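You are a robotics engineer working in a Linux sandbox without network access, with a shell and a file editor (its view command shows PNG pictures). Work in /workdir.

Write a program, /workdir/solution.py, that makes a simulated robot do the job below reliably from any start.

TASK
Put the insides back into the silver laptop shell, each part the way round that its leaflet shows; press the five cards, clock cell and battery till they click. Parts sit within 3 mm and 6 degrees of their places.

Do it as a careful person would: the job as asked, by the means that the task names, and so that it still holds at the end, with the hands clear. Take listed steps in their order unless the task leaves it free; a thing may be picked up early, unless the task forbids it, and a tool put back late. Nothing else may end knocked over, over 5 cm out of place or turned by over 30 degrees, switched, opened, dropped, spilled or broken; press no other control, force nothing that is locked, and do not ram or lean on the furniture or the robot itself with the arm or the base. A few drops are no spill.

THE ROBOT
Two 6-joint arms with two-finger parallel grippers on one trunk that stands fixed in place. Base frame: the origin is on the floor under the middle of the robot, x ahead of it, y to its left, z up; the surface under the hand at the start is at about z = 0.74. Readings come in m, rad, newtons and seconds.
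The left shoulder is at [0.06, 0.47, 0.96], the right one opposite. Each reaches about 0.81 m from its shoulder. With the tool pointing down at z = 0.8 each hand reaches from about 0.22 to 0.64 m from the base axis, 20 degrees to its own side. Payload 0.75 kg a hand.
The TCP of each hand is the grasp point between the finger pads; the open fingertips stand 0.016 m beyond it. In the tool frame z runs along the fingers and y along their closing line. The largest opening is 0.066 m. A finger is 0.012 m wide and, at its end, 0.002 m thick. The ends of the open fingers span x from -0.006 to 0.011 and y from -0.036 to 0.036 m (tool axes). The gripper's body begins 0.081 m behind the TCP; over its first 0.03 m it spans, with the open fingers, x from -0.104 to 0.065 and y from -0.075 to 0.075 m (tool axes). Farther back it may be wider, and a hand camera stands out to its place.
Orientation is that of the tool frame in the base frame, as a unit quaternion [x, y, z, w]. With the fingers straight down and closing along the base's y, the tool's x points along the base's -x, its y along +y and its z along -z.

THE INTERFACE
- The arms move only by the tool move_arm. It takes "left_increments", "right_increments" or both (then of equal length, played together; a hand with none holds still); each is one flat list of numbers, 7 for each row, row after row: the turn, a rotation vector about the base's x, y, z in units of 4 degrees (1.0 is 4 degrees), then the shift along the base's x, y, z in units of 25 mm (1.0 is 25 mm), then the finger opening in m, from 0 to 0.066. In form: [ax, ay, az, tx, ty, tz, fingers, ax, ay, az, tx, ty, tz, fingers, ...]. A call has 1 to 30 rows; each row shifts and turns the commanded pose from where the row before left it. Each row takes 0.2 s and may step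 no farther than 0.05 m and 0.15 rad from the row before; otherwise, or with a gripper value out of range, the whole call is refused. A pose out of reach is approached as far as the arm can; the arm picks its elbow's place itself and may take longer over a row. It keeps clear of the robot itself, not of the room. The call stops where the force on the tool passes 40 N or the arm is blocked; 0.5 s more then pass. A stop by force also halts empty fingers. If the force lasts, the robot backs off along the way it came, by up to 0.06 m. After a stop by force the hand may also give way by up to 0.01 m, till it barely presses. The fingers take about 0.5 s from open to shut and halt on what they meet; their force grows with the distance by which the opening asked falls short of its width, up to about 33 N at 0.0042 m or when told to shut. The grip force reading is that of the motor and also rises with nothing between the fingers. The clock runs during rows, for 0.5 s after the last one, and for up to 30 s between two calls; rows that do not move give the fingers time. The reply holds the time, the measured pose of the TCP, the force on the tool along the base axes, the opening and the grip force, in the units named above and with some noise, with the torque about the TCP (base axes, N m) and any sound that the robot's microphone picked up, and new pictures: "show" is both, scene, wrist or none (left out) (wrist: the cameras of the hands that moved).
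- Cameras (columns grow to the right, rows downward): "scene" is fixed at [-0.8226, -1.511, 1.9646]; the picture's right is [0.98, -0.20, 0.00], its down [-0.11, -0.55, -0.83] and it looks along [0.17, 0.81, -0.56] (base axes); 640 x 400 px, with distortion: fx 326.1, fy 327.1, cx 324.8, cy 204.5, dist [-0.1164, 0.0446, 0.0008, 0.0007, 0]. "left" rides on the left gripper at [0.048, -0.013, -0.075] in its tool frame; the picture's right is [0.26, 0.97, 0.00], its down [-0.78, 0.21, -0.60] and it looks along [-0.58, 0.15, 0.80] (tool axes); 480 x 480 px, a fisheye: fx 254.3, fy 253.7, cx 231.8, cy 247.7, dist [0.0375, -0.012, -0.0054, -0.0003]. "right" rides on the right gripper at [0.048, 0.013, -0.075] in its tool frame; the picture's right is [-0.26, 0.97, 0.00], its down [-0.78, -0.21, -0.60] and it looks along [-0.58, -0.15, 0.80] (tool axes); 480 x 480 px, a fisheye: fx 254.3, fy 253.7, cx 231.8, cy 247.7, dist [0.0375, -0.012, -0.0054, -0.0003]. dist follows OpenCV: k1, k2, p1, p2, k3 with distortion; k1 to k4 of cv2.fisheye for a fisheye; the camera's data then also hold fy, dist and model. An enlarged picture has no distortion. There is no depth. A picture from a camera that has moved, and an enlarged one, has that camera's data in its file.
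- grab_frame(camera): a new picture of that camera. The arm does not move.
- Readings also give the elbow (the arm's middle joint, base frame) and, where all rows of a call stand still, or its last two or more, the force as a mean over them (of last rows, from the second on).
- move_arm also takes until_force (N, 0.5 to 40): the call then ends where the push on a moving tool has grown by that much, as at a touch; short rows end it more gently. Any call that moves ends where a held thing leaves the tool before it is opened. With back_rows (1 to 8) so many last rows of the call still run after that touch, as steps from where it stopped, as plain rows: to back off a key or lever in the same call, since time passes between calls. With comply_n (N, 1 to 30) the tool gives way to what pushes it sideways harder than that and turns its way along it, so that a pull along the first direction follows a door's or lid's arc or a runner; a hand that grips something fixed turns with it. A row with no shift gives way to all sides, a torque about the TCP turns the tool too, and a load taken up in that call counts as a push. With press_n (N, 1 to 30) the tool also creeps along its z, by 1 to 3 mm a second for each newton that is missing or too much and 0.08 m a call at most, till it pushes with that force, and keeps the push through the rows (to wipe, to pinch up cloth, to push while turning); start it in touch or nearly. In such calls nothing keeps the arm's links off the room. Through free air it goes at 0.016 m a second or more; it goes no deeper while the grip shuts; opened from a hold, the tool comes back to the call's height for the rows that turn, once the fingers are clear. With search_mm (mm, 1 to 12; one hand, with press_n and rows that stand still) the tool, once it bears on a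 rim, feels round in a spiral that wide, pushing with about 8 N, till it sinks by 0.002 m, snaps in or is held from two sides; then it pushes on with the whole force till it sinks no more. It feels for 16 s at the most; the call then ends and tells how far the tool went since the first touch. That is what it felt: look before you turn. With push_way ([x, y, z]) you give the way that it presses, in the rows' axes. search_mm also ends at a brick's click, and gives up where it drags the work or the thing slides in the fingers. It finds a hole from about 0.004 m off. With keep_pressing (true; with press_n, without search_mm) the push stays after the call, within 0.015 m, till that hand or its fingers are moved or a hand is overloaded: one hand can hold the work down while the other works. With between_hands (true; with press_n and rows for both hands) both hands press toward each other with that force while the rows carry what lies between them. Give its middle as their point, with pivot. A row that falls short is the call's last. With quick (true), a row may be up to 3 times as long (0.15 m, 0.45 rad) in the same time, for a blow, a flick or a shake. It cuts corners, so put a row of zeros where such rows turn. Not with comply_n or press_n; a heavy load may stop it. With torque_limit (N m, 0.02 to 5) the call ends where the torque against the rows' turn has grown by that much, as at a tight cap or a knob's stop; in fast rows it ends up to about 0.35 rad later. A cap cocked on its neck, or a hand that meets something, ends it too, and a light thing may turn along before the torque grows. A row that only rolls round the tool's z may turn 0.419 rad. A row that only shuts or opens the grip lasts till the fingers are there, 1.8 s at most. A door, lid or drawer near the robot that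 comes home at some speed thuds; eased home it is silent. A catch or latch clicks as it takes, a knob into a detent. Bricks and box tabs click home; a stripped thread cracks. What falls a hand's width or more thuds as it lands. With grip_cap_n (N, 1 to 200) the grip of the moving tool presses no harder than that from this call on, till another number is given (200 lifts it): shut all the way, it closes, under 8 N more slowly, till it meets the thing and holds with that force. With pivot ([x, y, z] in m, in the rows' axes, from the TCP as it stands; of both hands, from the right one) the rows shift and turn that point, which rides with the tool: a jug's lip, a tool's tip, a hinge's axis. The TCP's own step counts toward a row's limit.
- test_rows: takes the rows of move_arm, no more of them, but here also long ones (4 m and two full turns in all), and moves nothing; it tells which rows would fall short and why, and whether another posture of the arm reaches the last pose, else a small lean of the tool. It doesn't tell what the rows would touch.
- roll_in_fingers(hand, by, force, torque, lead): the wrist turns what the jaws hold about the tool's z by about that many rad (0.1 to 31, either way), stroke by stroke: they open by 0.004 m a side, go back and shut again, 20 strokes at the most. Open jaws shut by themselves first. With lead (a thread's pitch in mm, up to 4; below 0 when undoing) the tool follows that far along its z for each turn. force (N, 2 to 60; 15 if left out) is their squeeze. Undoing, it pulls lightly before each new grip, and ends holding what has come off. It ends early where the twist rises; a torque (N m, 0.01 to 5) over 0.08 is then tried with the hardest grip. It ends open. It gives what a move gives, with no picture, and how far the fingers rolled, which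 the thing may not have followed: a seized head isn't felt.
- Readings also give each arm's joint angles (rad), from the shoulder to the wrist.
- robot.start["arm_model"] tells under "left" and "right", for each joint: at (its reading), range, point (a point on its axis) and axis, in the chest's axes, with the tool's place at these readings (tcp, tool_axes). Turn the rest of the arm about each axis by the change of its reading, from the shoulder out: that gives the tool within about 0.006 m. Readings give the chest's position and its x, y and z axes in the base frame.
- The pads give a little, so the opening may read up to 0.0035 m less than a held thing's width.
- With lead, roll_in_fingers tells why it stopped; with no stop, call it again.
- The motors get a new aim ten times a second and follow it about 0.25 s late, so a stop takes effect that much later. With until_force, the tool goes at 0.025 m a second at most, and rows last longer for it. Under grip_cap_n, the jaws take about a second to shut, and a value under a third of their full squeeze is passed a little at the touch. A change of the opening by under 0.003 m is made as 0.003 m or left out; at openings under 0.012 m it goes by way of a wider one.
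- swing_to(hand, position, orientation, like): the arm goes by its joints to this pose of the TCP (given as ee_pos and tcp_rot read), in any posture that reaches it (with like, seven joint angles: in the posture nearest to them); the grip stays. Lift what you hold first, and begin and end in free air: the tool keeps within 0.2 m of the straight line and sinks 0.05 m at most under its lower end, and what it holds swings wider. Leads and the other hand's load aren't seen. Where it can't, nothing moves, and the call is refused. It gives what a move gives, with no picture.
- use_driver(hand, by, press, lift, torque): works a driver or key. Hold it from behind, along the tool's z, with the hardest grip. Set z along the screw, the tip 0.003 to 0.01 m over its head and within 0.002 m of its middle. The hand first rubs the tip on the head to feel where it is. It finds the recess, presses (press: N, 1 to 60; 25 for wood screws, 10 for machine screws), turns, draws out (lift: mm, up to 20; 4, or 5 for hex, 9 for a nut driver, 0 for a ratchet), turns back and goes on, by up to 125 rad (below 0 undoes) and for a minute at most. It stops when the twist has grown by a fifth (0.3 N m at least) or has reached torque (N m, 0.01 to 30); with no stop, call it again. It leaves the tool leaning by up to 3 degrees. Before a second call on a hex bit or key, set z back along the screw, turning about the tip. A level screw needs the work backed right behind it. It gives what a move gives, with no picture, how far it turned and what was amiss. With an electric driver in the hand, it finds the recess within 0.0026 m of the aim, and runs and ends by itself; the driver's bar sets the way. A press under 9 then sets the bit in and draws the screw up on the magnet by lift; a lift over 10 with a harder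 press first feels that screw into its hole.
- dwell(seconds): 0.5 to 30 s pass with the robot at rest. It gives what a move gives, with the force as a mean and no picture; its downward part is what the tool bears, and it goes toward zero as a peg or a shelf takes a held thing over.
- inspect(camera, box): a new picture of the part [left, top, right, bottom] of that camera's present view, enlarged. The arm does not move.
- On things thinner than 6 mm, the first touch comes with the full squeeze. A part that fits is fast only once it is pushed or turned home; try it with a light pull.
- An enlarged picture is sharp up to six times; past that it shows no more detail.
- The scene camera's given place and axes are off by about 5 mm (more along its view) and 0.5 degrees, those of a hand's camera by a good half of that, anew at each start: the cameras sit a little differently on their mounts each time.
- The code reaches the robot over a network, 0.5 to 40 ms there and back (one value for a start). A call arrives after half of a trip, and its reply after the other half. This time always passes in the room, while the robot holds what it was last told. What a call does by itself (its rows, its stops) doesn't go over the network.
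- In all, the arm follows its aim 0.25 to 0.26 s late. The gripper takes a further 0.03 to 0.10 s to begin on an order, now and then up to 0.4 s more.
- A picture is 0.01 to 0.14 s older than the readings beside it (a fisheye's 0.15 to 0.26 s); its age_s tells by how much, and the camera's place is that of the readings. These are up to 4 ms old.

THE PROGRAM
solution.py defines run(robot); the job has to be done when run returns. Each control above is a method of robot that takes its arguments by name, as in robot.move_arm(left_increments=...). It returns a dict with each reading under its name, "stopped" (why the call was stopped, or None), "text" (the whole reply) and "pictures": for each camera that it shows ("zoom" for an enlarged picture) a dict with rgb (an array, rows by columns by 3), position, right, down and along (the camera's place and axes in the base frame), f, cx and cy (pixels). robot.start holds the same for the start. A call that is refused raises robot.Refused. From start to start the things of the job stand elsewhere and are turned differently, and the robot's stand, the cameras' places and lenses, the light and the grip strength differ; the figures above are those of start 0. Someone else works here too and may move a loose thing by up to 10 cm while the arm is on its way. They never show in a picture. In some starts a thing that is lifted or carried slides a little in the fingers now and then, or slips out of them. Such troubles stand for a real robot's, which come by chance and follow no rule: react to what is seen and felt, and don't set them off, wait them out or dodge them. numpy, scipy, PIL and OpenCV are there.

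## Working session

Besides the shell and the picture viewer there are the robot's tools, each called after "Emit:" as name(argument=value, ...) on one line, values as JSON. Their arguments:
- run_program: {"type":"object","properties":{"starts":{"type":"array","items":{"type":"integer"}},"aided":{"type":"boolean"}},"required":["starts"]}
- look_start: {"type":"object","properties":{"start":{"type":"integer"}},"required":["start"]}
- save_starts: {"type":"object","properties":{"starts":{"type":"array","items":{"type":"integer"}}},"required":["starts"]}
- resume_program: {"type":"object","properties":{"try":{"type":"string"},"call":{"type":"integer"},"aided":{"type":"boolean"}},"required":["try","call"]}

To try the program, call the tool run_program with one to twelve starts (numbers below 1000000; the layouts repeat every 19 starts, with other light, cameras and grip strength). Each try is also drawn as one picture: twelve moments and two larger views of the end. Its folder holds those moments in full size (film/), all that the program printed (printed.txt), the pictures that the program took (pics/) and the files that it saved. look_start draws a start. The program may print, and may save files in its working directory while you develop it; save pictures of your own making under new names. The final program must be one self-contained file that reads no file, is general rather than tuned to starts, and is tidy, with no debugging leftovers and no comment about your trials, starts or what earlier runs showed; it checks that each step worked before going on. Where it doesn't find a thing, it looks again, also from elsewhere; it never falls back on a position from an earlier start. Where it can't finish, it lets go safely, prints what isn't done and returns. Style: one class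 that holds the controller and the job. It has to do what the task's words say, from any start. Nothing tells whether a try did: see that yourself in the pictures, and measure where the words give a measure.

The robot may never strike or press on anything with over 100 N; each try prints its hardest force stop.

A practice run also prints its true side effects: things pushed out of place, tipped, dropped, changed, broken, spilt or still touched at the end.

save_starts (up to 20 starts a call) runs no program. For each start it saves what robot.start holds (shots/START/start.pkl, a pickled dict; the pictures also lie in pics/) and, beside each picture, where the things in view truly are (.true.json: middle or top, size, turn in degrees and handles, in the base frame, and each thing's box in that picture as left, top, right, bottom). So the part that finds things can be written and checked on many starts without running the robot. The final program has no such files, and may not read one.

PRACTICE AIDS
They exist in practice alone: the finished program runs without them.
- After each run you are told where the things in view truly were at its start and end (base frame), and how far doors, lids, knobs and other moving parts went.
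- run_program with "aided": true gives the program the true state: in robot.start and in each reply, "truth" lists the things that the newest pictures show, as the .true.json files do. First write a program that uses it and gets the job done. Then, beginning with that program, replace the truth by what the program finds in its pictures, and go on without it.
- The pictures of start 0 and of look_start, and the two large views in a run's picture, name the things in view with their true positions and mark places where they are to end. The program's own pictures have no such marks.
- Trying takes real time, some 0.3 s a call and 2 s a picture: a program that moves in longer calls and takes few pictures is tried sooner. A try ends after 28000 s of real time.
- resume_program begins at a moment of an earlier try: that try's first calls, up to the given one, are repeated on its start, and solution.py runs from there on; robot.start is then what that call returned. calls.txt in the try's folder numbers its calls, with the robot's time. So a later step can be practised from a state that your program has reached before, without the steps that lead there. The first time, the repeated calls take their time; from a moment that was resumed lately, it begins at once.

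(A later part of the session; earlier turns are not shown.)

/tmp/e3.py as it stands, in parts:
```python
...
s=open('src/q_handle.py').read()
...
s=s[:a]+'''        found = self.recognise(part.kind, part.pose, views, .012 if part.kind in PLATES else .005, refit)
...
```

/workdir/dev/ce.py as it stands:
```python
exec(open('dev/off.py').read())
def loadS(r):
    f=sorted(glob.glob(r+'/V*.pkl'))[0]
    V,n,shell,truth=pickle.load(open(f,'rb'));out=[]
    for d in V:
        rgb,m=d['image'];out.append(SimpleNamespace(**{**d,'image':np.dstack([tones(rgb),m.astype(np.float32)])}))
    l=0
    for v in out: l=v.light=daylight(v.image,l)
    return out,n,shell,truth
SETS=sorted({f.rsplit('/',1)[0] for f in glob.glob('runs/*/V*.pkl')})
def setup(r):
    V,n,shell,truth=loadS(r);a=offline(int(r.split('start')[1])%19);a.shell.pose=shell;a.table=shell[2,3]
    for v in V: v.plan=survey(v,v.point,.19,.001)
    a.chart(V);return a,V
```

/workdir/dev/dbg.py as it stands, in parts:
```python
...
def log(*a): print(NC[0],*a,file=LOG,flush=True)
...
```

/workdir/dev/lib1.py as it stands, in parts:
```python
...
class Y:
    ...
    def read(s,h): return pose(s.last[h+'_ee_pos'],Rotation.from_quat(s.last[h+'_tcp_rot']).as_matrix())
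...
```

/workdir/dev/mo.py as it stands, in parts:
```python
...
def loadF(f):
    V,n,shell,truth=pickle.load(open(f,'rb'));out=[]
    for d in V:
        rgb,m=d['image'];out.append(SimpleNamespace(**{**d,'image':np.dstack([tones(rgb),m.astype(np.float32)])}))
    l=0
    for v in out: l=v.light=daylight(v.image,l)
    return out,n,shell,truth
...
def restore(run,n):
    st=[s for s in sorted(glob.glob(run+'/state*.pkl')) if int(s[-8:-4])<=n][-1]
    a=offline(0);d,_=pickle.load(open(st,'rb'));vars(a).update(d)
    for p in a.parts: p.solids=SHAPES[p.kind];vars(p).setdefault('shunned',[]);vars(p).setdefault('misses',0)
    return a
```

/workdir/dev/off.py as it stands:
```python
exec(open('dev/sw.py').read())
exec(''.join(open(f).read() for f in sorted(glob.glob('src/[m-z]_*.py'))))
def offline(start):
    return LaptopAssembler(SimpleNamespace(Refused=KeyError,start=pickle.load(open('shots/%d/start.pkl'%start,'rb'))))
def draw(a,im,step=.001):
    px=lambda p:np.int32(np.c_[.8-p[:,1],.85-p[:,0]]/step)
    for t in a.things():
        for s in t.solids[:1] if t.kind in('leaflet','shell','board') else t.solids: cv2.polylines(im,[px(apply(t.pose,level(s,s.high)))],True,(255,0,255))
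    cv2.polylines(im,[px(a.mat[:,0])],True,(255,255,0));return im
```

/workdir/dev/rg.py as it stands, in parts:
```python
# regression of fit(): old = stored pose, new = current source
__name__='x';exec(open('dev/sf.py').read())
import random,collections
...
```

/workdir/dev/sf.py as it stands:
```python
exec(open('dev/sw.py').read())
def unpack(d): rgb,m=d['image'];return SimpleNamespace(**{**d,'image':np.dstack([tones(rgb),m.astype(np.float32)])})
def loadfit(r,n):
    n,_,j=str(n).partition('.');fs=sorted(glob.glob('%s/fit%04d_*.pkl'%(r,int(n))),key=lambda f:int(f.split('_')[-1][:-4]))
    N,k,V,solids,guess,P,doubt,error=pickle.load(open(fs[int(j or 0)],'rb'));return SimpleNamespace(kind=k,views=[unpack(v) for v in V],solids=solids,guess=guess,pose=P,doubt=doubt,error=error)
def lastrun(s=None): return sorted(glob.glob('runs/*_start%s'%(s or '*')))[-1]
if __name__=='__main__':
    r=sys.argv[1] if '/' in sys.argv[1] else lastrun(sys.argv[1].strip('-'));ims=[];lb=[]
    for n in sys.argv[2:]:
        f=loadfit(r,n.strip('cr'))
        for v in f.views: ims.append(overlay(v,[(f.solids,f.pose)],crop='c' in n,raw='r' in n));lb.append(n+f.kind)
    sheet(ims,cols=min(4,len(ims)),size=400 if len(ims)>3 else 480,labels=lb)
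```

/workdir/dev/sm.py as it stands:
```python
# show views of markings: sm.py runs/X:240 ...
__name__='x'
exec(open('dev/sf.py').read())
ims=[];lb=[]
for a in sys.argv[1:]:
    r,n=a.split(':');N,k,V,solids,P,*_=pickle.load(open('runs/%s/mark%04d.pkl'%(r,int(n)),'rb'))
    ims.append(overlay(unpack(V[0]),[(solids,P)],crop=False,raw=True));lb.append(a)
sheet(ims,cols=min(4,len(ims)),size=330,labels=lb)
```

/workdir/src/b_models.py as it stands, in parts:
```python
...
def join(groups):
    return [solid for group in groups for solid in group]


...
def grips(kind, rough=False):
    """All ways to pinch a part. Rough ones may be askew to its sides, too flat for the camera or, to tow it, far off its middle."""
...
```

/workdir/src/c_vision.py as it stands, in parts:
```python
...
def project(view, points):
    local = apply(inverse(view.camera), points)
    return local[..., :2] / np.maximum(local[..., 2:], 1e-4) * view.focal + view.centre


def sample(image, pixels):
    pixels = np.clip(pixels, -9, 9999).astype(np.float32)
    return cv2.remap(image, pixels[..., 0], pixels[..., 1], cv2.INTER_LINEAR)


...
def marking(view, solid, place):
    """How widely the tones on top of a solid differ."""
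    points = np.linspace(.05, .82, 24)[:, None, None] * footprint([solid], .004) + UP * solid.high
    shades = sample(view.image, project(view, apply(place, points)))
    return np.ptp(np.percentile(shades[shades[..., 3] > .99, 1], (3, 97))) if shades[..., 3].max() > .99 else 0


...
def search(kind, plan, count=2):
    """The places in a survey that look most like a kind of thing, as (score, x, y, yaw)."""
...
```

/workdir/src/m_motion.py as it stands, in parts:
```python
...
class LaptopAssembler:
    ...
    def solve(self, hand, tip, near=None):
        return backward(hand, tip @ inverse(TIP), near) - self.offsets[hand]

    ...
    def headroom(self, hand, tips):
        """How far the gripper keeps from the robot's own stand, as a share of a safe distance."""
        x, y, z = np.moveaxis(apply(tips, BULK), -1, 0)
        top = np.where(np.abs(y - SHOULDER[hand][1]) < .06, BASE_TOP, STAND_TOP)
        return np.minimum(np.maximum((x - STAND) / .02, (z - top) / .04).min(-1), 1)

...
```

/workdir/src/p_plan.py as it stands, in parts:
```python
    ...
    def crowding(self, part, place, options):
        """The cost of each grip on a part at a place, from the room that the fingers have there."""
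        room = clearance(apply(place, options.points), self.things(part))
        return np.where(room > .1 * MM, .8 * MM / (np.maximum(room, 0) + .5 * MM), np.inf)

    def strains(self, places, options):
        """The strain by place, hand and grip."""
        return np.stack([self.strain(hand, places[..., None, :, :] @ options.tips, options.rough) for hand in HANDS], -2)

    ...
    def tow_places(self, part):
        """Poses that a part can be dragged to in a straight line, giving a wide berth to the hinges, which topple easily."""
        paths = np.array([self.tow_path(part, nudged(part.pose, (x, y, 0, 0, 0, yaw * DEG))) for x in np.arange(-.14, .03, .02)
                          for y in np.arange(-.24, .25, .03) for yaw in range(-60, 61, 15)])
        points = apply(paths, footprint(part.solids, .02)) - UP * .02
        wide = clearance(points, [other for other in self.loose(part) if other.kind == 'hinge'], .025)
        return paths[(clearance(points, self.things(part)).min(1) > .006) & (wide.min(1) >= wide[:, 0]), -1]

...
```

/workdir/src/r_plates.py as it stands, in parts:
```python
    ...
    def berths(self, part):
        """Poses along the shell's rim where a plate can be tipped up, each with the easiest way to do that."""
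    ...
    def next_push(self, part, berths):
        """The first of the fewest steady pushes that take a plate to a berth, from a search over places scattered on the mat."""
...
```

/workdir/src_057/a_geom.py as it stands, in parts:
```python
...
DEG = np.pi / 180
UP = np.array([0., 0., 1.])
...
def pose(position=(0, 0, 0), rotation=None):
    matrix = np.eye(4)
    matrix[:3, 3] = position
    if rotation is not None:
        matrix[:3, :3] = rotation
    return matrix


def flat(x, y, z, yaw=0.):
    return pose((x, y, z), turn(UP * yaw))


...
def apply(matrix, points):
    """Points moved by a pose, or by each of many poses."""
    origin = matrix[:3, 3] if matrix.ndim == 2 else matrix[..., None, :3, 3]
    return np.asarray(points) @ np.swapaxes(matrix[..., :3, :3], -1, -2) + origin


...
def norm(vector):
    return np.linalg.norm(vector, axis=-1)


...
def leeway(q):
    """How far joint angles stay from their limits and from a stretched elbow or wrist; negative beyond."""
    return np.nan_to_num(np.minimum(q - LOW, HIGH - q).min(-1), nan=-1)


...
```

View /tmp/a.png

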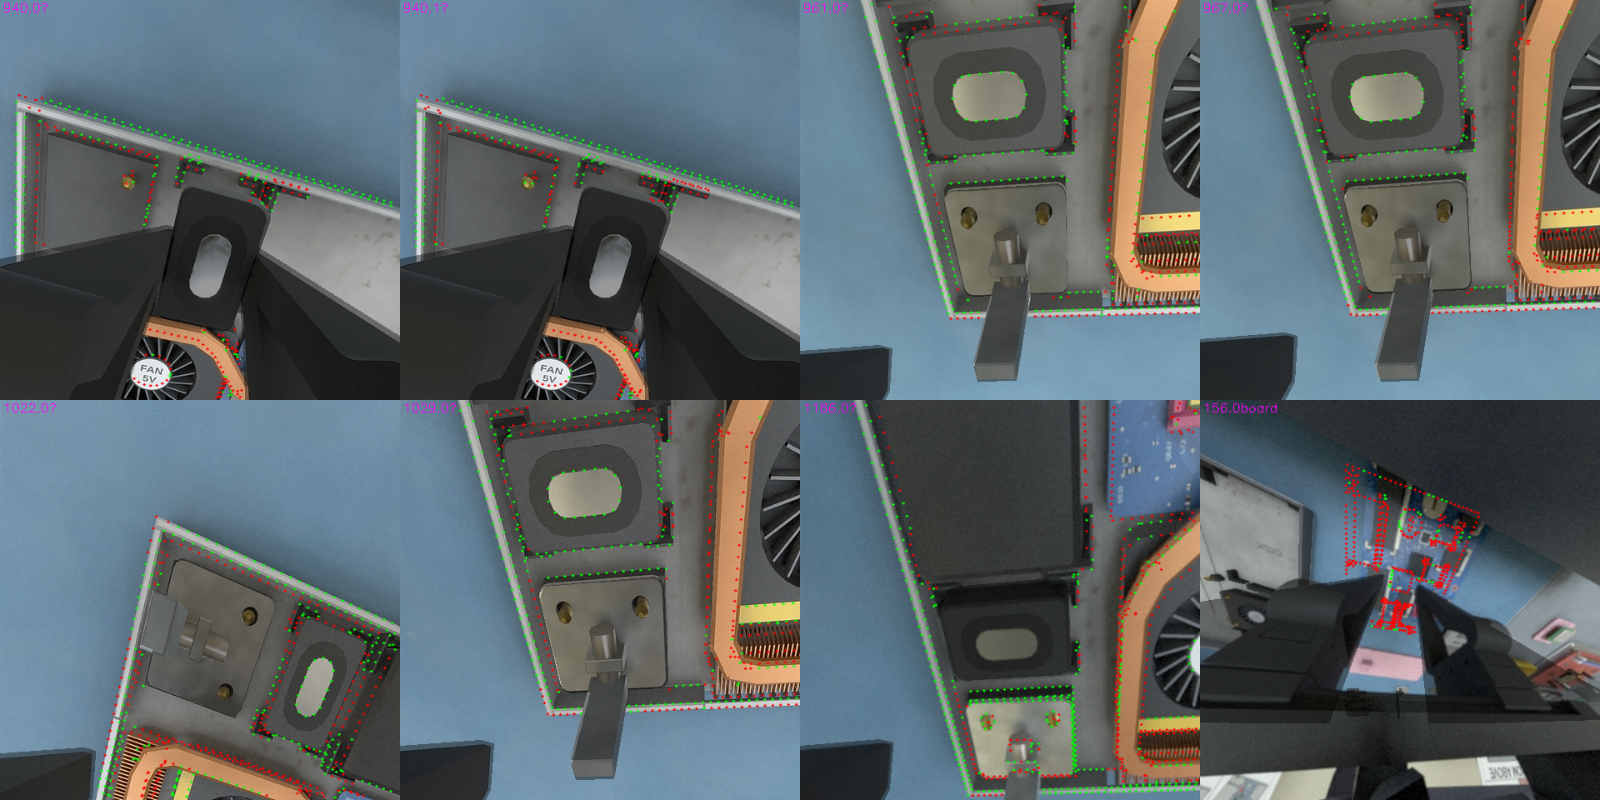

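```bash
cd /workdir; cat dev/mo.py; cat dev/vis.py | head -30; cat dev/pl2.py; grep STOPPED runs/058_start23/log.txt | tail -1; sed -n 769,773p runs/058_start23/calls.txt
```

```text
# mosaic of sweeps with the charted clutter: python3 dev/mo.py runs/X/V0080.pkl ...
exec(open('dev/ce.py').read())
def loadF(f):
    V,n,shell,truth=pickle.load(open(f,'rb'));out=[]
    for d in V:
        rgb,m=d['image'];out.append(SimpleNamespace(**{**d,'image':np.dstack([tones(rgb),m.astype(np.float32)])}))
    l=0
    for v in out: l=v.light=daylight(v.image,l)
    return out,n,shell,truth
def mos(V,step=.0015,x1=1.0):
    X,Y=np.meshgrid(np.arange(x1,.12,-step),np.arange(.8,-.72,-step),indexing='ij');P=np.dstack([X,Y,0*X+.748]);best=np.full(X.shape,-9.);out=np.zeros(X.shape+(3,),np.uint8)
    for v in V:
        im=sample(v.image,project(v,P));r=unit(P-v.camera[:3,3]);s=np.where(im[...,3]>.99,-r[...,2],-10);m=s>best;best[m]=s[m];out[m]=np.clip(np.exp(im[m][:,:3])-14,0,255)
    return out
if __name__=='__main__':
    ims=[]
    for f in sys.argv[1:]:
        V,n,shell,truth=loadF(f);a=offline(0);a.shell.pose=shell;a.table=shell[2,3];a.chart(V);im=mos(V)
        px=lambda p:np.int32(np.c_[(.8-p[:,1])/.0015,(1.0-p[:,0])/.0015])
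        for t in a.clutter:
            for s in t.solids[:1]+t.solids[-1:]: cv2.polylines(im,[px(s.outline)],True,(255,0,0),1)
        cv2.polylines(im,[px(a.mat[:,0])],True,(0,255,0),1);cv2.putText(im,f,(5,15),0,.5,(255,0,255));ims.append(im)
    cols=2 if len(ims)>2 else 1
    while len(ims)%cols: ims.append(0*ims[0])
    cv2.imwrite('/tmp/a.png',np.vstack([np.hstack(ims[i:i+cols]) for i in range(0,len(ims),cols)])[...,::-1])
def restore(run,n):
    st=[s for s in sorted(glob.glob(run+'/state*.pkl')) if int(s[-8:-4])<=n][-1]
    a=offline(0);d,_=pickle.load(open(st,'rb'));vars(a).update(d)
    for p in a.parts: p.solids=SHAPES[p.kind];vars(p).setdefault('shunned',[]);vars(p).setdefault('misses',0)
    return a
import sys,pickle,ast,time,glob;sys.path.insert(0,'/workdir/dev')
from sheet import sheet
for f in('a_geom','b_models','c_vision'): exec(open('/workdir/src/%s.py'%f).read())
np.set_printoptions(precision=2,suppress=True,linewidth=200)
def loadD(): return sum([pickle.load(open('/workdir/runs/%s/D.pkl'%r,'rb')) for r in('028_start3','030_start3')],[])
def rgb_of(view): return np.clip(np.exp(view.image[...,:3])-14,0,255)
def overlay(view,items,zoom=1.,gamma=.7,crop=False,raw=False):
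    im=(255*(rgb_of(view)/255)**gamma*(.6+.4*view.image[...,3:])).astype(np.uint8);off=np.zeros(2)
    if crop:
        uv=project(view,apply(items[0][1],corners(items[0][0])));c=(uv.max(0)+uv.min(0))/2;w=min(np.ptp(uv,axis=0).max()*.6,240);off=np.clip(c-w,0,480-2*w).astype(int);im=im[off[1]:off[1]+int(2*w),off[0]:off[0]+int(2*w)];zoom*=480/len(im)
    im=cv2.resize(im,None,fx=zoom,fy=zoom,interpolation=cv2.INTER_CUBIC)
    for solids,P in items*(not raw):
        step=max(.2*MM,1.26*abs(apply(inverse(P),view.camera[:3,3])[2])/view.focal);m=match_edges(solids,P,view,step,6)
        if not m: continue
        s,p=pick_peaks(m.scores,np.zeros(len(m.scores)),1.);ok=(p>.55)&(abs(s)<1.8)
        for u,o in zip((project(view,apply(P,m.points))-off+.5)*zoom-.5,ok): cv2.circle(im,tuple(np.rint(u*8).astype(int)),7,(0,255,0) if o else (255,0,0),-1,cv2.LINE_AA,3)
    return im
class Source:
    def __init__(s,name):
        s.text=open('/workdir/src/b_models.py').read();t=ast.parse(s.text);d=[n for n in t.body if isinstance(n,ast.Assign) and getattr(n.targets[0],'id','')=='SHAPES'][0].value
        node=d.values[[k.value for k in d.keys].index(name)];s.spans=[];s.v=[]
        class T(ast.NodeTransformer):
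            def visit_UnaryOp(_,n):
                return _.num(n,-n.operand.value) if isinstance(n.operand,ast.Constant) else _.generic_visit(n)
            def visit_Constant(_,n): return _.num(n,n.value) if not isinstance(n.value,str) else n
            def num(_,n,v):
                s.spans.append((n.lineno,n.col_offset,n.end_col_offset));s.v.append(v);return ast.parse('V[%d]'%(len(s.v)-1),mode='eval').body
        s.code=compile(ast.fix_missing_locations(ast.Expression(T().visit(node))),'m','eval');s.v=np.array(s.v,float)
        s.ctx=[s.text.split('\n')[l-1][max(0,a-14):a]+'['+s.text.split('\n')[l-1][a:b]+']' for l,a,b in s.spans]
    def make(s,v): return eval(s.code,{**globals(),'V':v})
# offline push planning from saved states
__name__='x';exec(open('dev/mo.py').read())
import re,os
for run in sys.argv[1:]:
    if not os.path.exists(run+'/log.txt'): continue
    L=open(run+'/log.txt').read();o=run[5:]
    for kind in PLATES:
        m=re.search(r'(\d+) STATE %s t'%kind,L)
        if not m: continue
        a=restore(run,int(m[1]));vars(a).setdefault('tried_berths',[]);vars(a).setdefault('dropped',set());p=[p for p in a.parts if p.kind==kind][0];seq=[p.pose];t=time.process_time();lens=[]
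        a.stand_up=lambda p,b:seq.append(None)
        def shove(p,way):
            p.pose=way.places[-1]@inverse(way.places[0])@p.pose;seq.append(p.pose);lens.append(int(1e3*norm((way.places[-1]-way.places[0])[:3,3])))
        def mr(p): raise RuntimeError('no way')
        a.make_room=mr;a.shove=shove
        try:
            while seq[-1] is not None and len(seq)<12: a.coax(p)
            o+=' | %s %s'%(kind,lens)
        except RuntimeError as e: o+=' | %s FAIL %s %s'%(kind,lens,e)
        o+=' %.0fs'%(time.process_time()-t)
    print(o,flush=True)
771    STOPPED stopped in row 8 (right hand): the force on the tool passed its limit at 47 N (the readings are from after the stop); the commanded pose is now the measured one
769 1771.3 s move_arm
770 1772.7 s move_arm
771 1775.0 s move_arm
772 1777.0 s move_arm
773 1780.3 s move_arm
```

```bash
cd /workdir; cat dev/ce.py | head -20; cat > /tmp/t1.py <<'E'
__name__='x';exec(open('dev/mo.py').read())
a=restore('runs/058_start23',767);p=[p for p in a.parts if p.kind=='drive'][0];p.pose=flat(.2924,-.2954,a.table,40.4*DEG)
print(a.shell.pose[:3,3],a.mat[:,0,0].min())
w=a.next_push(p,a.berths(p));print(w.hand,w.gap)
for t in w.path: print(t[:3,3]*1e3,t[:3,2],a.headroom(w.hand,t),a.solve(w.hand,t),leeway(a.solve(w.hand,t)))
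a=restore('runs/058_start37',899);p=[p for p in a.parts if p.kind=='battery'][0];p.pose=flat(.6335,-.086,a.table,-71*DEG)
print([(t.kind,t.solids[0].outline.min(0),t.solids[0].outline.max(0)) for t in a.clutter])
for rough in (False,True):
    o=grips('battery',rough);s=a.strains(p.pose,o);c=a.crowding(p,p.pose,o);e=s+c+o.costs
    for h in (0,1):
        print(rough,h,np.isfinite(s[h]).sum(),np.isfinite(e[h]).sum())
        for i in np.argsort(e[h])[:4]:
            if np.isfinite(e[h,i]): print('   ',e[h,i],o.tips[i][:3,3]*1e3,(p.pose@o.tips[i])[:3,2],o.widths[i])
print(len(a.tow_places(p)))
E
python3 /tmp/t1.py; python3 dev/mo.py runs/058_start37/V0691.pkl 2>/dev/null || ls runs/058_start37/V*
```

```text
exec(open('dev/off.py').read())
def loadS(r):
    f=sorted(glob.glob(r+'/V*.pkl'))[0]
    V,n,shell,truth=pickle.load(open(f,'rb'));out=[]
    for d in V:
        rgb,m=d['image'];out.append(SimpleNamespace(**{**d,'image':np.dstack([tones(rgb),m.astype(np.float32)])}))
    l=0
    for v in out: l=v.light=daylight(v.image,l)
    return out,n,shell,truth
SETS=sorted({f.rsplit('/',1)[0] for f in glob.glob('runs/*/V*.pkl')})
def setup(r):
    V,n,shell,truth=loadS(r);a=offline(int(r.split('start')[1])%19);a.shell.pose=shell;a.table=shell[2,3]
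    for v in V: v.plan=survey(v,v.point,.19,.001)
    a.chart(V);return a,V
[0.37 0.05 0.74] 0.184
right 0.066
[ 248.6  -363.54  745.01] [ 0.  0. -1.] 0.4739723156331782 [ 0.53  0.2   2.6  -0.04  0.34 -0.19] 0.16130758080425456
[ 252.41 -360.3   745.01] [ 0.  0. -1.] 0.6643568925173621 [ 0.53  0.2   2.58 -0.04  0.35 -0.19] 0.17056105735361932
[ 267.91 -356.02  745.01] [ 0.  0. -1.] 1.0 [ 0.51  0.23  2.53 -0.04  0.38 -0.31] 0.19988904511657485
[ 282.88 -350.13  745.01] [ 0.  0. -1.] 1.0 [ 0.51  0.26  2.47 -0.04  0.41 -0.42] 0.22997270304909118
[ 297.15 -342.71  745.01] [ 0.  0. -1.] 1.0 [ 0.51  0.29  2.41 -0.04  0.44 -0.52] 0.2604820505374196
[ 310.56 -333.83  745.01] [ 0.  0. -1.] 1.0 [ 0.51  0.31  2.35 -0.04  0.47 -0.62] 0.2911444393767132
[ 322.96 -323.58  745.01] [ 0.  0. -1.] 1.0 [ 0.52  0.34  2.29 -0.04  0.5  -0.72] 0.32172746764531174
[ 334.22 -312.09  745.01] [ 0.  0. -1.] 1.0 [ 0.54  0.37  2.24 -0.04  0.53 -0.81] 0.3520261180324165
[ 344.21 -299.49  745.01] [ 0.  0. -1.] 1.0 [ 0.56  0.4   2.18 -0.04  0.56 -0.9 ] 0.3818531952263447
[ 352.82 -285.9   745.01] [ 0.  0. -1.] 1.0 [ 0.58  0.43  2.12 -0.04  0.59 -0.98] 0.4110322454179702
[ 359.95 -271.48  745.01] [ 0.  0. -1.] 1.0 [ 0.6   0.45  2.07 -0.04  0.62 -1.06] 0.43939234146186695
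[('pad', array([0.52, 0.26]), array([0.66, 0.44])), ('pad', array([ 0.44, -0.5 ]), array([ 0.64, -0.23])), ('leaflet', array([ 0.7 , -0.24]), array([0.92, 0.2 ]))]
False 0 0 0
False 1 0 0
True 0 2 2
    12.876867978290331 [-88.31   0.45  13.22] [ 0.42 -0.62 -0.67] 0.049303440632079365
    16.234946201175173 [-88.76   0.72  12.85] [ 0.5  -0.44 -0.74] 0.05888972745734182
True 1 0 0
87
runs/058_start37/V0080.pkl
runs/058_start37/V0637.pkl
runs/058_start37/V1121.pkl
runs/058_start37/V1294.pkl
runs/058_start37/V1334.pkl
```

```bash
cd /workdir; cat dev/off.py; cat > /tmp/t2.py <<'E'
__name__='x';exec(open('dev/mo.py').read())
def rings(view, centre, half, step=.0007, count=3, lo=20, tol=.0013):
    line = np.arange(-half, half, step)
    image = cv2.GaussianBlur(view.image, (0, 0), max(.3, .5 * step * view.focal / norm(view.camera[:3, 3] - centre)))
    image = sample(image, project(view, centre + np.dstack([*np.meshgrid(line, line), np.zeros((len(line), len(line)))])))
    dx, dy = (np.int16(100 * cv2.Sobel(image[..., :3].mean(2), -1, *order)) for order in ((1, 0), (0, 1)))
    edges = (cv2.Canny(dx, dy, lo/2, lo, L2gradient=True) > 0) & (cv2.erode(image[..., 3], np.ones((5, 5))) > .99)
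    x, y = np.mgrid[-18:19, -18:19][::-1] * step
    band = np.clip(2 - 2 * np.abs(np.hypot(x, y) - .01) / tol, 0, 1) * step / .07
    score = sum(cv2.filter2D(np.float32(edges * wave(2 * np.arctan2(dy, dx))), -1, band * wave(2 * np.arctan2(y, x))) for wave in (np.cos, np.sin))
    out=[]
    for _ in range(count):
        r,c=np.unravel_index(score.argmax(),score.shape);out.append((score[r,c],centre[0]+line[c],centre[1]+line[r]));cv2.circle(score,(int(c),int(r)),12,0,-1)
    return out
fs=sorted(glob.glob('runs/058_start31/V*.pkl'))[:3]+sorted(glob.glob('runs/05[678]*/V00*.pkl'))
for f in fs:
    V,n,shell,truth=loadF(f);t=time.process_time();c=[]
    for v in V:
        for s,x,y in rings(v,v.point+UP*.002,.19):
            if -.65<y<.68 and x<.8: c.append((s,x,y))
    c.sort(reverse=True);u=[]
    for s,x,y in c:
        if all(np.hypot(x-b,y-d)>.015 for _,b,d in u): u.append((s,x,y))
    print(f[5:],' '.join('%.2f(%.0f %.0f)'%(s,x*1e3,y*1e3) for s,x,y in u[:5]),'%.1fs'%(time.process_time()-t),flush=True)
E
python3 /tmp/t2.py
```

```text
exec(open('dev/sw.py').read())
exec(''.join(open(f).read() for f in sorted(glob.glob('src/[m-z]_*.py'))))
def offline(start):
    return LaptopAssembler(SimpleNamespace(Refused=KeyError,start=pickle.load(open('shots/%d/start.pkl'%start,'rb'))))
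def draw(a,im,step=.001):
    px=lambda p:np.int32(np.c_[.8-p[:,1],.85-p[:,0]]/step)
    for t in a.things():
        for s in t.solids[:1] if t.kind in('leaflet','shell','board') else t.solids: cv2.polylines(im,[px(apply(t.pose,level(s,s.high)))],True,(255,0,255))
    cv2.polylines(im,[px(a.mat[:,0])],True,(255,255,0));return im
058_start31/V0081.pkl 1.05(448 -275) 0.63(445 -210) 0.63(290 -256) 0.60(773 321) 0.59(358 -278) 1.0s
058_start31/V0525.pkl 0.94(300 16) 0.60(445 -207) 0.60(290 110) 0.57(678 34) 0.57(773 318) 0.9s
058_start31/V0579.pkl 0.93(302 12) 0.61(773 318) 0.61(682 207) 0.61(442 -207) 0.58(290 110) 0.9s
056_start10/V0080.pkl 1.05(385 -348) 0.83(217 502) 0.68(647 87) 0.68(758 -141) 0.62(266 -379) 0.9s
056_start11/V0082.pkl 1.02(445 -266) 0.61(747 11) 0.61(447 -201) 0.61(700 141) 0.60(614 -16) 0.8s
056_start12/V0081.pkl 1.05(447 -274) 0.69(289 -256) 0.64(771 320) 0.59(445 -208) 0.59(689 78) 0.8s
056_start3/V0080.pkl 1.02(441 -387) 0.74(773 -277) 0.73(696 -219) 0.68(248 490) 0.68(631 -439) 0.8s
056_start6/V0080.pkl 1.04(502 -442) 0.72(752 61) 0.67(759 148) 0.63(742 628) 0.62(731 -149) 0.8s
056_start8/V0080.pkl 1.01(436 -404) 0.84(253 500) 0.60(315 -413) 0.59(771 198) 0.59(691 -63) 0.8s
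056_start9/V0081.pkl 0.88(577 -346) 0.70(767 109) 0.68(775 197) 0.65(771 -11) 0.60(307 -385) 0.8s
057_start1/V0080.pkl 0.95(473 -303) 0.75(754 82) 0.68(762 169) 0.62(290 45) 0.61(780 12) 0.8s
057_start13/V0081.pkl 1.02(436 -315) 0.62(329 -375) 0.60(620 -404) 0.59(690 136) 0.57(441 -249) 0.8s
057_start14/V0080.pkl 1.04(435 -393) 0.64(438 -330) 0.62(438 -529) 0.61(712 163) 0.59(719 -12) 0.8s
057_start15/V0081.pkl 1.02(428 -294) 0.65(708 262) 0.60(702 186) 0.59(433 -229) 0.57(797 294) 0.8s
057_start16/V0081.pkl 0.97(424 -307) 0.67(278 -305) 0.63(263 -318) 0.58(605 535) 0.57(689 142) 0.8s
057_start17/V0081.pkl 1.04(440 -321) 0.75(786 -237) 0.70(680 -71) 0.69(688 -127) 0.62(670 -187) 0.8s
057_start3/V0080.pkl 1.04(443 -392) 0.76(773 -278) 0.73(694 -225) 0.67(249 490) 0.66(629 -440) 0.8s
058_start23/V0081.pkl 1.01(452 -311) 0.61(733 -89) 0.60(761 176) 0.60(449 -245) 0.59(698 -167) 0.8s
058_start26/V0080.pkl 1.05(438 -337) 0.69(268 -429) 0.62(697 -130) 0.61(439 -271) 0.61(735 -50) 0.8s
058_start27/V0080.pkl 1.09(253 500) 1.03(435 -403) 0.65(691 -63) 0.64(315 -413) 0.61(774 199) 0.8s
058_start28/V0081.pkl 1.02(578 -346) 0.75(768 110) 0.69(276 -87) 0.65(775 197) 0.65(770 -11) 0.8s
058_start29/V0080.pkl 1.03(216 502) 1.02(389 -349) 0.76(759 -142) 0.63(650 -143) 0.62(205 -434) 0.8s
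058_start30/V0080.pkl 0.81(448 -268) 0.67(443 -203) 0.62(700 140) 0.62(712 -244) 0.61(614 -16) 0.8s
058_start31/V0081.pkl 1.05(448 -275) 0.63(445 -210) 0.63(290 -256) 0.60(773 321) 0.59(358 -278) 0.8s
058_start32/V0081.pkl 1.03(436 -315) 0.61(688 -82) 0.60(620 -407) 0.59(438 -252) 0.57(781 172) 0.8s
058_start33/V0080.pkl 1.04(434 -393) 0.68(733 -60) 0.63(711 162) 0.60(687 -138) 0.57(436 -329) 0.8s
058_start37/V0080.pkl 0.80(496 -397) 0.64(401 -448) 0.64(761 -103) 0.64(743 -50) 0.63(719 -180) 0.8s
058_start38/V0081.pkl 1.02(332 526) 1.02(575 -355) 0.70(758 220) 0.67(457 -365) 0.63(754 144) 0.8s
058_start40/V0080.pkl 1.07(279 459) 1.03(494 -395) 0.64(732 -108) 0.64(492 -327) 0.64(735 105) 0.8s
```

```bash
cd /workdir; grep -H 'marking.*metal' runs/05*/log.txt | awk '{print $1,$3}' | sed 's/runs.//;s/.log.txt//' | tr '\n' ';'; echo; grep -h 'marking' runs/05*/log.txt | awk '{print $4,$3}' | sort | awk '{a[$1]=a[$1]" "$2} END{for(k in a) print k,a[k]}'; python3 dev/sm.py 058_start31:443 058_start29:418 058_start31:527 058_start31:536
```

```text
057_start1:579 0.07;057_start1:581 0.08;057_start1:585 0.31;057_start1:587 0.19;057_start1:603 0.08;057_start1:605 0.08;057_start1:609 0.82;057_start13:540 0.89;058_start29:418 0.36;058_start31:443 0.39;058_start31:459 0.25;058_start31:527 1.13;058_start31:536 0.27;
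red  0.15 0.35 0.44 0.47 0.48 1.13 1.27 1.28
yellow  0.06 0.07 0.07 0.99 1.30 1.31 1.35
metal  0.07 0.08 0.08 0.08 0.19 0.25 0.27 0.31 0.36 0.39 0.82 0.89 1.13
black  0.07 0.14 0.19 0.33 0.35 0.44 0.47 0.48 0.50 0.51 0.55 0.59 0.60 0.60 0.73 0.76 1.24 1.38 1.39 1.42 1.43 1.43 1.43 1.44
green  0.07 0.25 0.39 0.39 0.43 0.52 0.52 0.63 0.65 0.67 0.67 0.68 0.76 1.17 1.17 1.18 1.19 1.19 1.20 1.20 1.20 1.20 1.20 1.21 1.21 1.22 1.22 1.23 1.26
```

View /tmp/a.png

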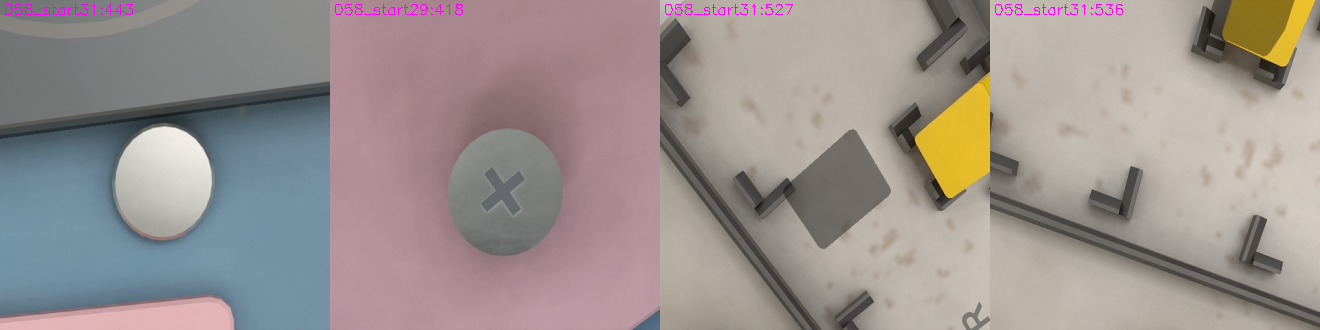

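```bash
cd /workdir; cat > /tmp/t3.py <<'E'
__name__='x';exec(open('dev/sf.py').read())
def marking2(view, solid, place):
    x,y=(np.arange(-.8*h,.8*h,.00025) for h in solid.outline.max(0))
    X,Y=np.meshgrid(x,y)
    im=cv2.GaussianBlur(view.image,(0,0),max(.3,.0002*view.focal/norm(view.camera[:3,3]-place[:3,3])))
    shades=sample(im,project(view,apply(place,np.dstack([X,Y,0*X+solid.high]))))
    ok=(cv2.erode(shades[...,3],np.ones((9,9)))>.99)&(np.hypot(X/x[0],Y/y[0])<1)
    hp=shades[...,1]-cv2.GaussianBlur(shades[...,1],(0,0),3)
    return (np.percentile(np.abs(hp[ok]),98) if ok.any() else 0),shades
R=[]
for f in sorted(glob.glob('runs/*/mark*.pkl')):
    N,k,V,solids,P,*_=pickle.load(open(f,'rb'));v=unpack(V[0]);m,sh=marking2(v,solids[0],P);R.append((solids[0].colour,m,marking(v,solids[0],P),sh))
import re
for r in sorted(glob.glob('runs/05[678]*/log.txt')):
    for l in open(r):
        if re.match(r'\d+ +fit cell q(1|0\.[89]).* z1[0-5]\.',l):
            f=loadfit(r[:-8],l.split()[0]);m,sh=marking2(f.views[0],f.solids[0],f.pose);R.append(('metal',m,marking(f.views[0],f.solids[0],f.pose),sh));break
R.sort(key=lambda r:(r[0]!='metal',r[1]));ims=[]
for c,m,o,sh in R:
    im=cv2.resize(np.uint8(np.clip(np.exp(sh[...,:3])-14,0,255)),(100,100),interpolation=cv2.INTER_AREA)[...,::-1].copy();cv2.putText(im,'%.3f %.2f'%(m,o),(1,11),0,.42,(255,0,255),1);ims.append(im)
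while len(ims)%16: ims.append(0*ims[0])
cv2.imwrite('/tmp/a.png',np.vstack([np.hstack(ims[i:i+16]) for i in range(0,len(ims),16)]))
E
python3 /tmp/t3.py
```

```text
(no output)
```

View /tmp/a.png

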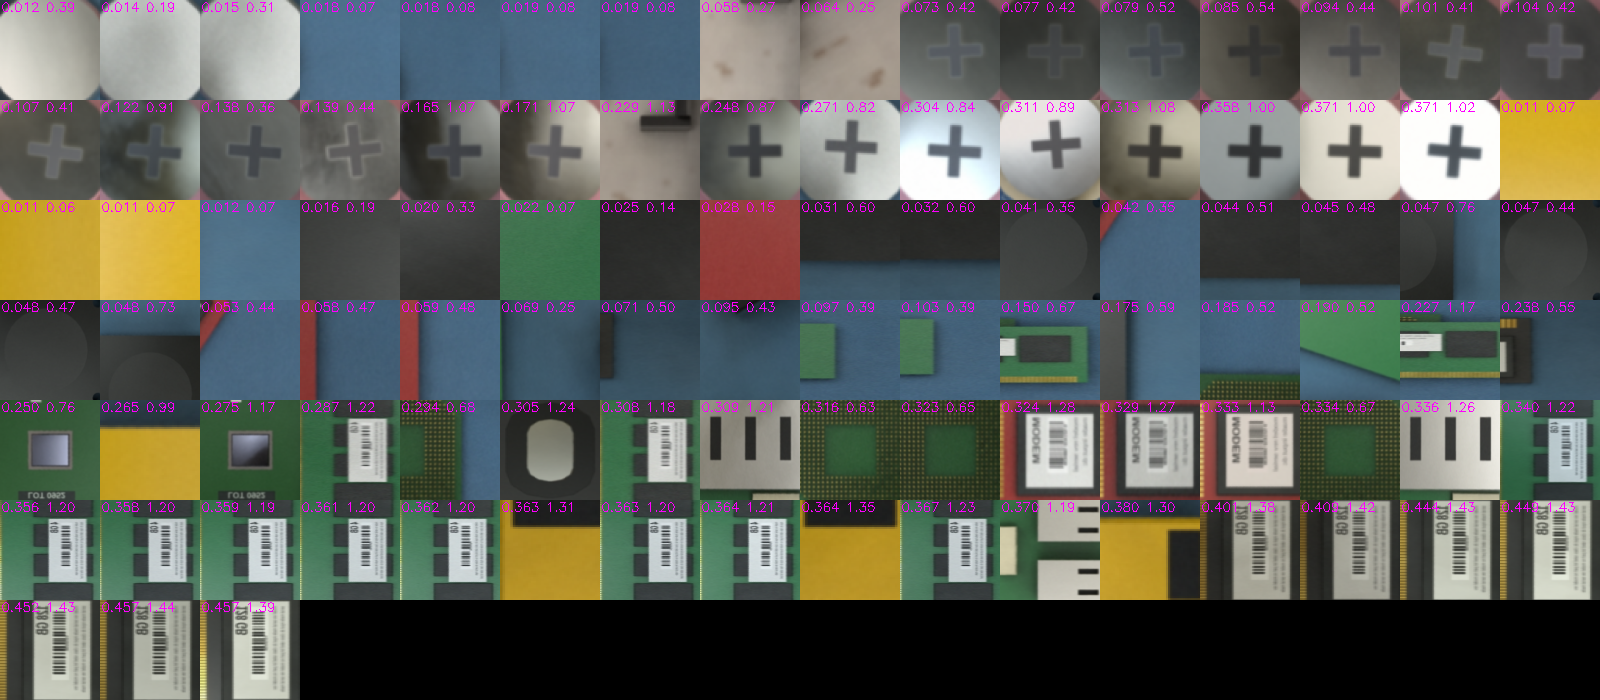

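```bash
cd /workdir; python3 - <<'E'
import glob,re,collections
picks=collections.Counter();n=0
for f in sorted(glob.glob('runs/05[2-8]*/log.txt')):
    k=None;o=[];L=open(f).read().split('\n');np_=0
    for i,l in enumerate(L):
        m=re.match(r'\d+ +> pick (.*)',l)
        if m: k=m[1].strip();picks[k]+=1;np_+=1
        if 'left the tool' in l and any('slipped' in x for x in L[i:i+3]): o.append('%s:%s@%s r%s'%(np_,k,l.split()[0],re.search(r'row (\d+)',l)[1]))
        elif 'SETBACK in insert it is not in the fingers' in l or 'LETGO RuntimeError: it is not in the fingers' in l and 'SETBACK' not in L[i-1]: o.append('%s:(%s?@%s)'%(np_,k,l.split()[0]))
        elif 'thud' in l: o.append('THUD@'+l.split()[0])
    if np_>8: print(f[5:-8],np_,o);n+=1
print(n,picks)
E
```

```text
052_start5 28 ['19:storage@591 r4', '26:radio@761 r4']
052_start7 28 ['9:memory@308 r4', '17:storage@505 r8', '21:storage@627 r7']
053_start2 30 ['7:chip@266 r4', '8:chip@279 r4', '23:storage@772 r8']
053_start4 20 []
053_start6 12 []
053_start8 21 []
055_start2 38 ['38:battery@1707 r4']
055_start4 24 []
056_start10 32 ['3:board@181 r7', '10:modem@510 r5']
056_start11 40 ['13:memory@603 r3', '36:battery@1640 r7']
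056_start12 41 ['35:(hinge?@1537)', '36:(hinge?@1572)', '37:(hinge?@1597)', '38:(hinge?@1633)', '39:(hinge?@1734)', '40:(hinge?@1760)', '41:(hinge?@1795)']
056_start3 22 ['6:pipe@256 r3']
056_start6 25 []
056_start8 23 []
056_start9 43 ['1:blower@93 r18', '8:memory@322 r6', '31:(hinge?@1372)', '32:(hinge?@1413)']
057_start1 25 ['THUD@647']
057_start13 29 ['5:chip@233 r4', '6:chip@245 r4', '13:cell@533 r4']
057_start14 22 []
057_start15 25 []
057_start16 32 ['11:memory@404 r4', '29:battery@1546 r4']
057_start17 24 []
057_start3 21 []
058_start23 26 []
058_start28 28 []
058_start29 27 ['4:(board?@180)', '11:cell@412 r4']
058_start31 31 ['11:cell@431 r15', '12:cell@454 r15', '15:modem@595 r26']
058_start33 24 []
058_start37 27 []
058_start40 33 ['THUD@890', '32:(hinge?@1320)']
29 Counter({'memory': 110, 'hinge': 70, 'speaker': 69, 'chip': 65, 'battery': 57, 'storage': 51, 'upright drive': 45, 'radio': 44, 'board': 33, 'port': 33, 'reader': 33, 'jack': 32, 'modem': 31, 'cell': 30, 'blower': 28, 'pipe': 27, 'upright caddy': 23, 'fallen storage': 4, 'fallen cell': 3, 'fallen memory': 2, 'fallen modem': 2, 'fallen jack': 1, 'endwise jack': 1, 'sidelong jack': 1, 'fallen chip': 1, 'fallen blower': 1, 'fallen radio': 1, 'fallen port': 1, 'fallen reader': 1, 'fallen speaker': 1})
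```

```bash
cd /workdir; python3 - <<'E'
import glob,re,collections
Q=collections.defaultdict(list)
for f in sorted(glob.glob('runs/05[678]*/log.txt')):
    L=open(f).read().split('\n')
    for i,l in enumerate(L):
        m=re.match(r'(\d+) +inspect (\w+) True',l)
        if m:
            q=[(float(x[1])*int(x[2]),float(x[1])) for k in L[max(0,i-8):i] for x in [re.match(r'%s +fit %s q(\S+) n(\d+)'%(m[1],m[2]),k)] if x]
            if q: Q[m[2]].append((max(q)[1],f[5:-8]+':'+m[1]))
for k,v in Q.items(): v.sort();print(k,len(v),' '.join('%.2f'%q for q,_ in v[:8]),'med %.2f'%v[len(v)//2][0],v[0][1],v[1][1])
E
python3 dev/sf.py runs/058_start29 178 180.3 ;cp /tmp/a.png /tmp/b1.png; awk '$1>=1300 && $1<=1320' runs/058_start40/log.txt | cut -c1-140; python3 dev/sf.py runs/058_start40 1318 1320.0;  python3 -c "
import cv2,numpy as np
a=[cv2.resize(cv2.imread(f),(800,400)) for f in ('/tmp/b1.png','/tmp/a.png')]
cv2.imwrite('/tmp/a.png',np.hstack(a))"
```

```text
blower 18 0.91 0.92 0.92 0.94 0.94 0.94 0.94 0.94 med 0.94 058_start37:122 058_start23:118
jack 48 0.53 0.80 0.80 0.84 0.86 0.86 0.86 0.86 med 0.90 058_start31:1599 057_start15:1184
board 21 0.93 0.96 0.96 0.96 0.96 0.96 0.96 0.96 med 0.96 056_start10:310 056_start11:209
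chip 19 0.75 0.80 0.81 0.83 0.84 0.84 0.85 0.85 med 0.86 057_start15:285 056_start12:244
pipe 44 0.66 0.69 0.70 0.70 0.70 0.70 0.70 0.70 med 0.72 057_start14:1349 057_start14:1541
memory 36 0.80 0.80 0.80 0.81 0.81 0.81 0.81 0.81 med 0.83 056_start6:329 057_start17:348
cell 20 0.68 0.77 0.82 0.89 0.92 0.95 0.95 0.99 med 1.00 057_start1:650 057_start13:538
radio 19 0.71 0.73 0.74 0.75 0.75 0.76 0.77 0.77 med 0.78 058_start40:484 058_start37:486
storage 26 0.89 0.89 0.90 0.90 0.90 0.90 0.91 0.92 med 0.95 056_start10:629 058_start37:524
port 48 0.89 0.90 0.90 0.90 0.90 0.90 0.90 0.91 med 0.92 058_start29:1170 056_start10:1665
reader 48 0.83 0.88 0.89 0.89 0.89 0.89 0.90 0.90 med 0.97 056_start10:1671 058_start31:1611
caddy 47 0.79 0.88 0.89 0.94 1.00 1.00 1.00 1.00 med 1.00 057_start13:1086 058_start29:848
speaker 91 0.78 0.79 0.79 0.80 0.81 0.81 0.81 0.81 med 0.92 058_start29:1192 056_start8:1200
battery 25 0.78 0.79 0.80 0.85 0.86 0.88 0.88 0.89 med 0.94 056_start11:1646 056_start3:890
hinge 77 0.66 0.71 0.72 0.73 0.73 0.73 0.73 0.74 med 0.80 056_start10:1695 056_start3:947
modem 19 0.87 0.88 0.88 0.88 0.89 0.89 0.89 0.89 med 0.89 058_start31:638 056_start6:397
drive 36 0.94 0.95 0.96 0.98 0.98 0.98 0.98 0.98 med 1.00 057_start14:1457 056_start3:1148
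1300    lower h -0.1 miss [ 0.  -0.1  0.1 -0.9] bear 6.1/5.3
1303 STATE hinge t=2709 cpu=239
1305      fit hinge q0.85 n393 [0.0 -0.7 -0.6 | 0.2 -0.0 0.0] z-0.5
1305      fit hinge q0.42 n222 [-2.9 -1.8 -3.0 | 0.0 0.8 0.1] z-2.8
1305      fit hinge q0.29 n157 [-1.9 -1.8 -3.2 | -0.1 0.4 0.1] z-3.0
1305      fit hinge q0.42 n222 [0.6 -1.8 -3.0 | 0.0 0.8 0.1] z-2.8
1305      fit hinge q0.16 n94 [-2.3 2.6 2.4 | 0.7 1.5 -0.3] z2.5
1305      fit hinge q0.42 n222 [-2.9 1.7 -3.0 | 0.0 0.8 0.1] z-2.8
1305      fit hinge q0.41 n216 [-3.3 0.7 -0.4 | -0.7 0.1 0.0] z-0.2
1305      fit hinge q0.27 n164 [0.4 0.7 -0.7 | -0.1 -1.0 0.1] z-0.5
1305      fit hinge q0.42 n219 [0.2 0.7 -0.4 | -0.7 0.0 -0.0] z-0.2
1305      fit hinge q0.35 n224 [-0.1 -2.8 -0.6 | -0.4 0.2 0.0] z-0.4
1305      fit hinge q0.13 n74 [-0.1 1.8 -0.5 | 0.5 -1.0 -0.1] z-0.4
1305      fit hinge q0.41 n212 [-1.6 1.8 -3.0 | 0.4 1.8 -0.0] z-2.9
1305      fit hinge q0.31 n169 [-0.5 1.7 -3.2 | 0.0 0.9 -0.1] z-3.1
1305      fit hinge q0.42 n202 [1.9 1.8 -3.1 | 1.1 -0.0 0.1] z-2.9
1305      fit hinge q0.41 n216 [-1.6 -1.7 -3.0 | 1.1 1.7 -0.0] z-2.8
1305      fit hinge q0.22 n127 [-1.5 -2.3 -1.6 | 0.1 1.4 0.2] z-1.4
1305   at [454.5 348.5 -0.5 | 0.0 0.1 147.7] ([0.276, -0.167, 0.776], 87.0, 0) ([0.453, 0.349, 0.766], 148.0, 0)
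1305    route hinge c0.4 left w6 tip[12.   0.1 25.5] lean6 
1305  > pick hinge
1307      fit hinge q0.57 n374 [0.4 -0.5 0.5 | 0.0 0.1 -0.0] z0.0
1307      fit hinge q0.56 n368 [-2.4 -0.5 0.5 | 0.0 0.1 -0.0] z0.0
1307      fit hinge q0.23 n167 [-0.3 -0.5 0.4 | 0.0 0.1 0.1] z-0.0
1307      fit hinge q0.21 n143 [0.4 1.6 0.3 | -0.2 0.2 0.0] z-0.2
1307      fit hinge q0.57 n371 [0.4 2.3 0.5 | 0.0 0.1 -0.0] z0.0
1311    lower h -1.1 miss [ 0.8  0.6  1.1 -4.3] bear 2.5/5.3
1312    hop miss [-0.6 -0.5 -0.6 -2.8]
1313    lower h 0.4 miss [-0.4 -0.6 -0.4 -2.7] bear 2.1/5.3
1314    pinch gap 5.1 F 14.5
1316      fit hinge q0.62 n334 [0.0 -0.4 0.7 | 2.0 0.2 -0.2] z17.6
1316      fit hinge q0.31 n142 [3.1 -0.4 1.1 | 1.1 1.9 -0.1] z18.0
1316      fit hinge q0.28 n162 [-3.6 -0.5 0.0 | 1.7 2.8 -0.5] z16.9
1316      fit hinge q0.25 n152 [0.0 0.6 1.1 | 0.2 -0.7 0.1] z18.0
1316      fit hinge q0.62 n335 [0.0 3.8 0.7 | 1.8 0.2 -0.2] z17.6
1316    route hinge c0.2 left w6 tip[11.8  0.6 26.2] lean4 
1316  > insert left
1320      fit hinge q0.40 n252 [0.3 1.6 0.4 | -5.2 0.0 -0.0] z34.9
1320      fit hinge q0.31 n165 [0.4 1.0 1.0 | -0.1 0.1 -0.1] z35.5
1320      fit hinge q0.25 n174 [-0.9 1.1 2.2 | -1.2 -0.1 -0.1] z36.7
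1320      fit hinge q0.46 n279 [0.0 -1.5 -2.1 | -4.2 -0.3 -0.0] z32.5
1320      fit hinge q0.31 n154 [0.5 1.5 2.9 | 4.5 -0.0 -0.3] z37.4
1320   SETBACK in insert it is not in the fingers as it should be
1320 LETGO RuntimeError: it is not in the fingers as it should be
1320  > put_down leftTraceback (most recent call last):
  File "/workdir/dev/sf.py", line 10, in <module>
    f=loadfit(r,n.strip('cr'))
  File "/workdir/dev/sf.py", line 5, in loadfit
    N,k,V,solids,guess,P,doubt,error=pickle.load(open(fs[int(j or 0)],'rb'));return SimpleNamespace(kind=k,views=[unpack(v) for v in V],solids=solids,guess=guess,pose=P,doubt=doubt,error=error)
                                                      ~~^^^^^^^^^^^^^
IndexError: list index out of range
```

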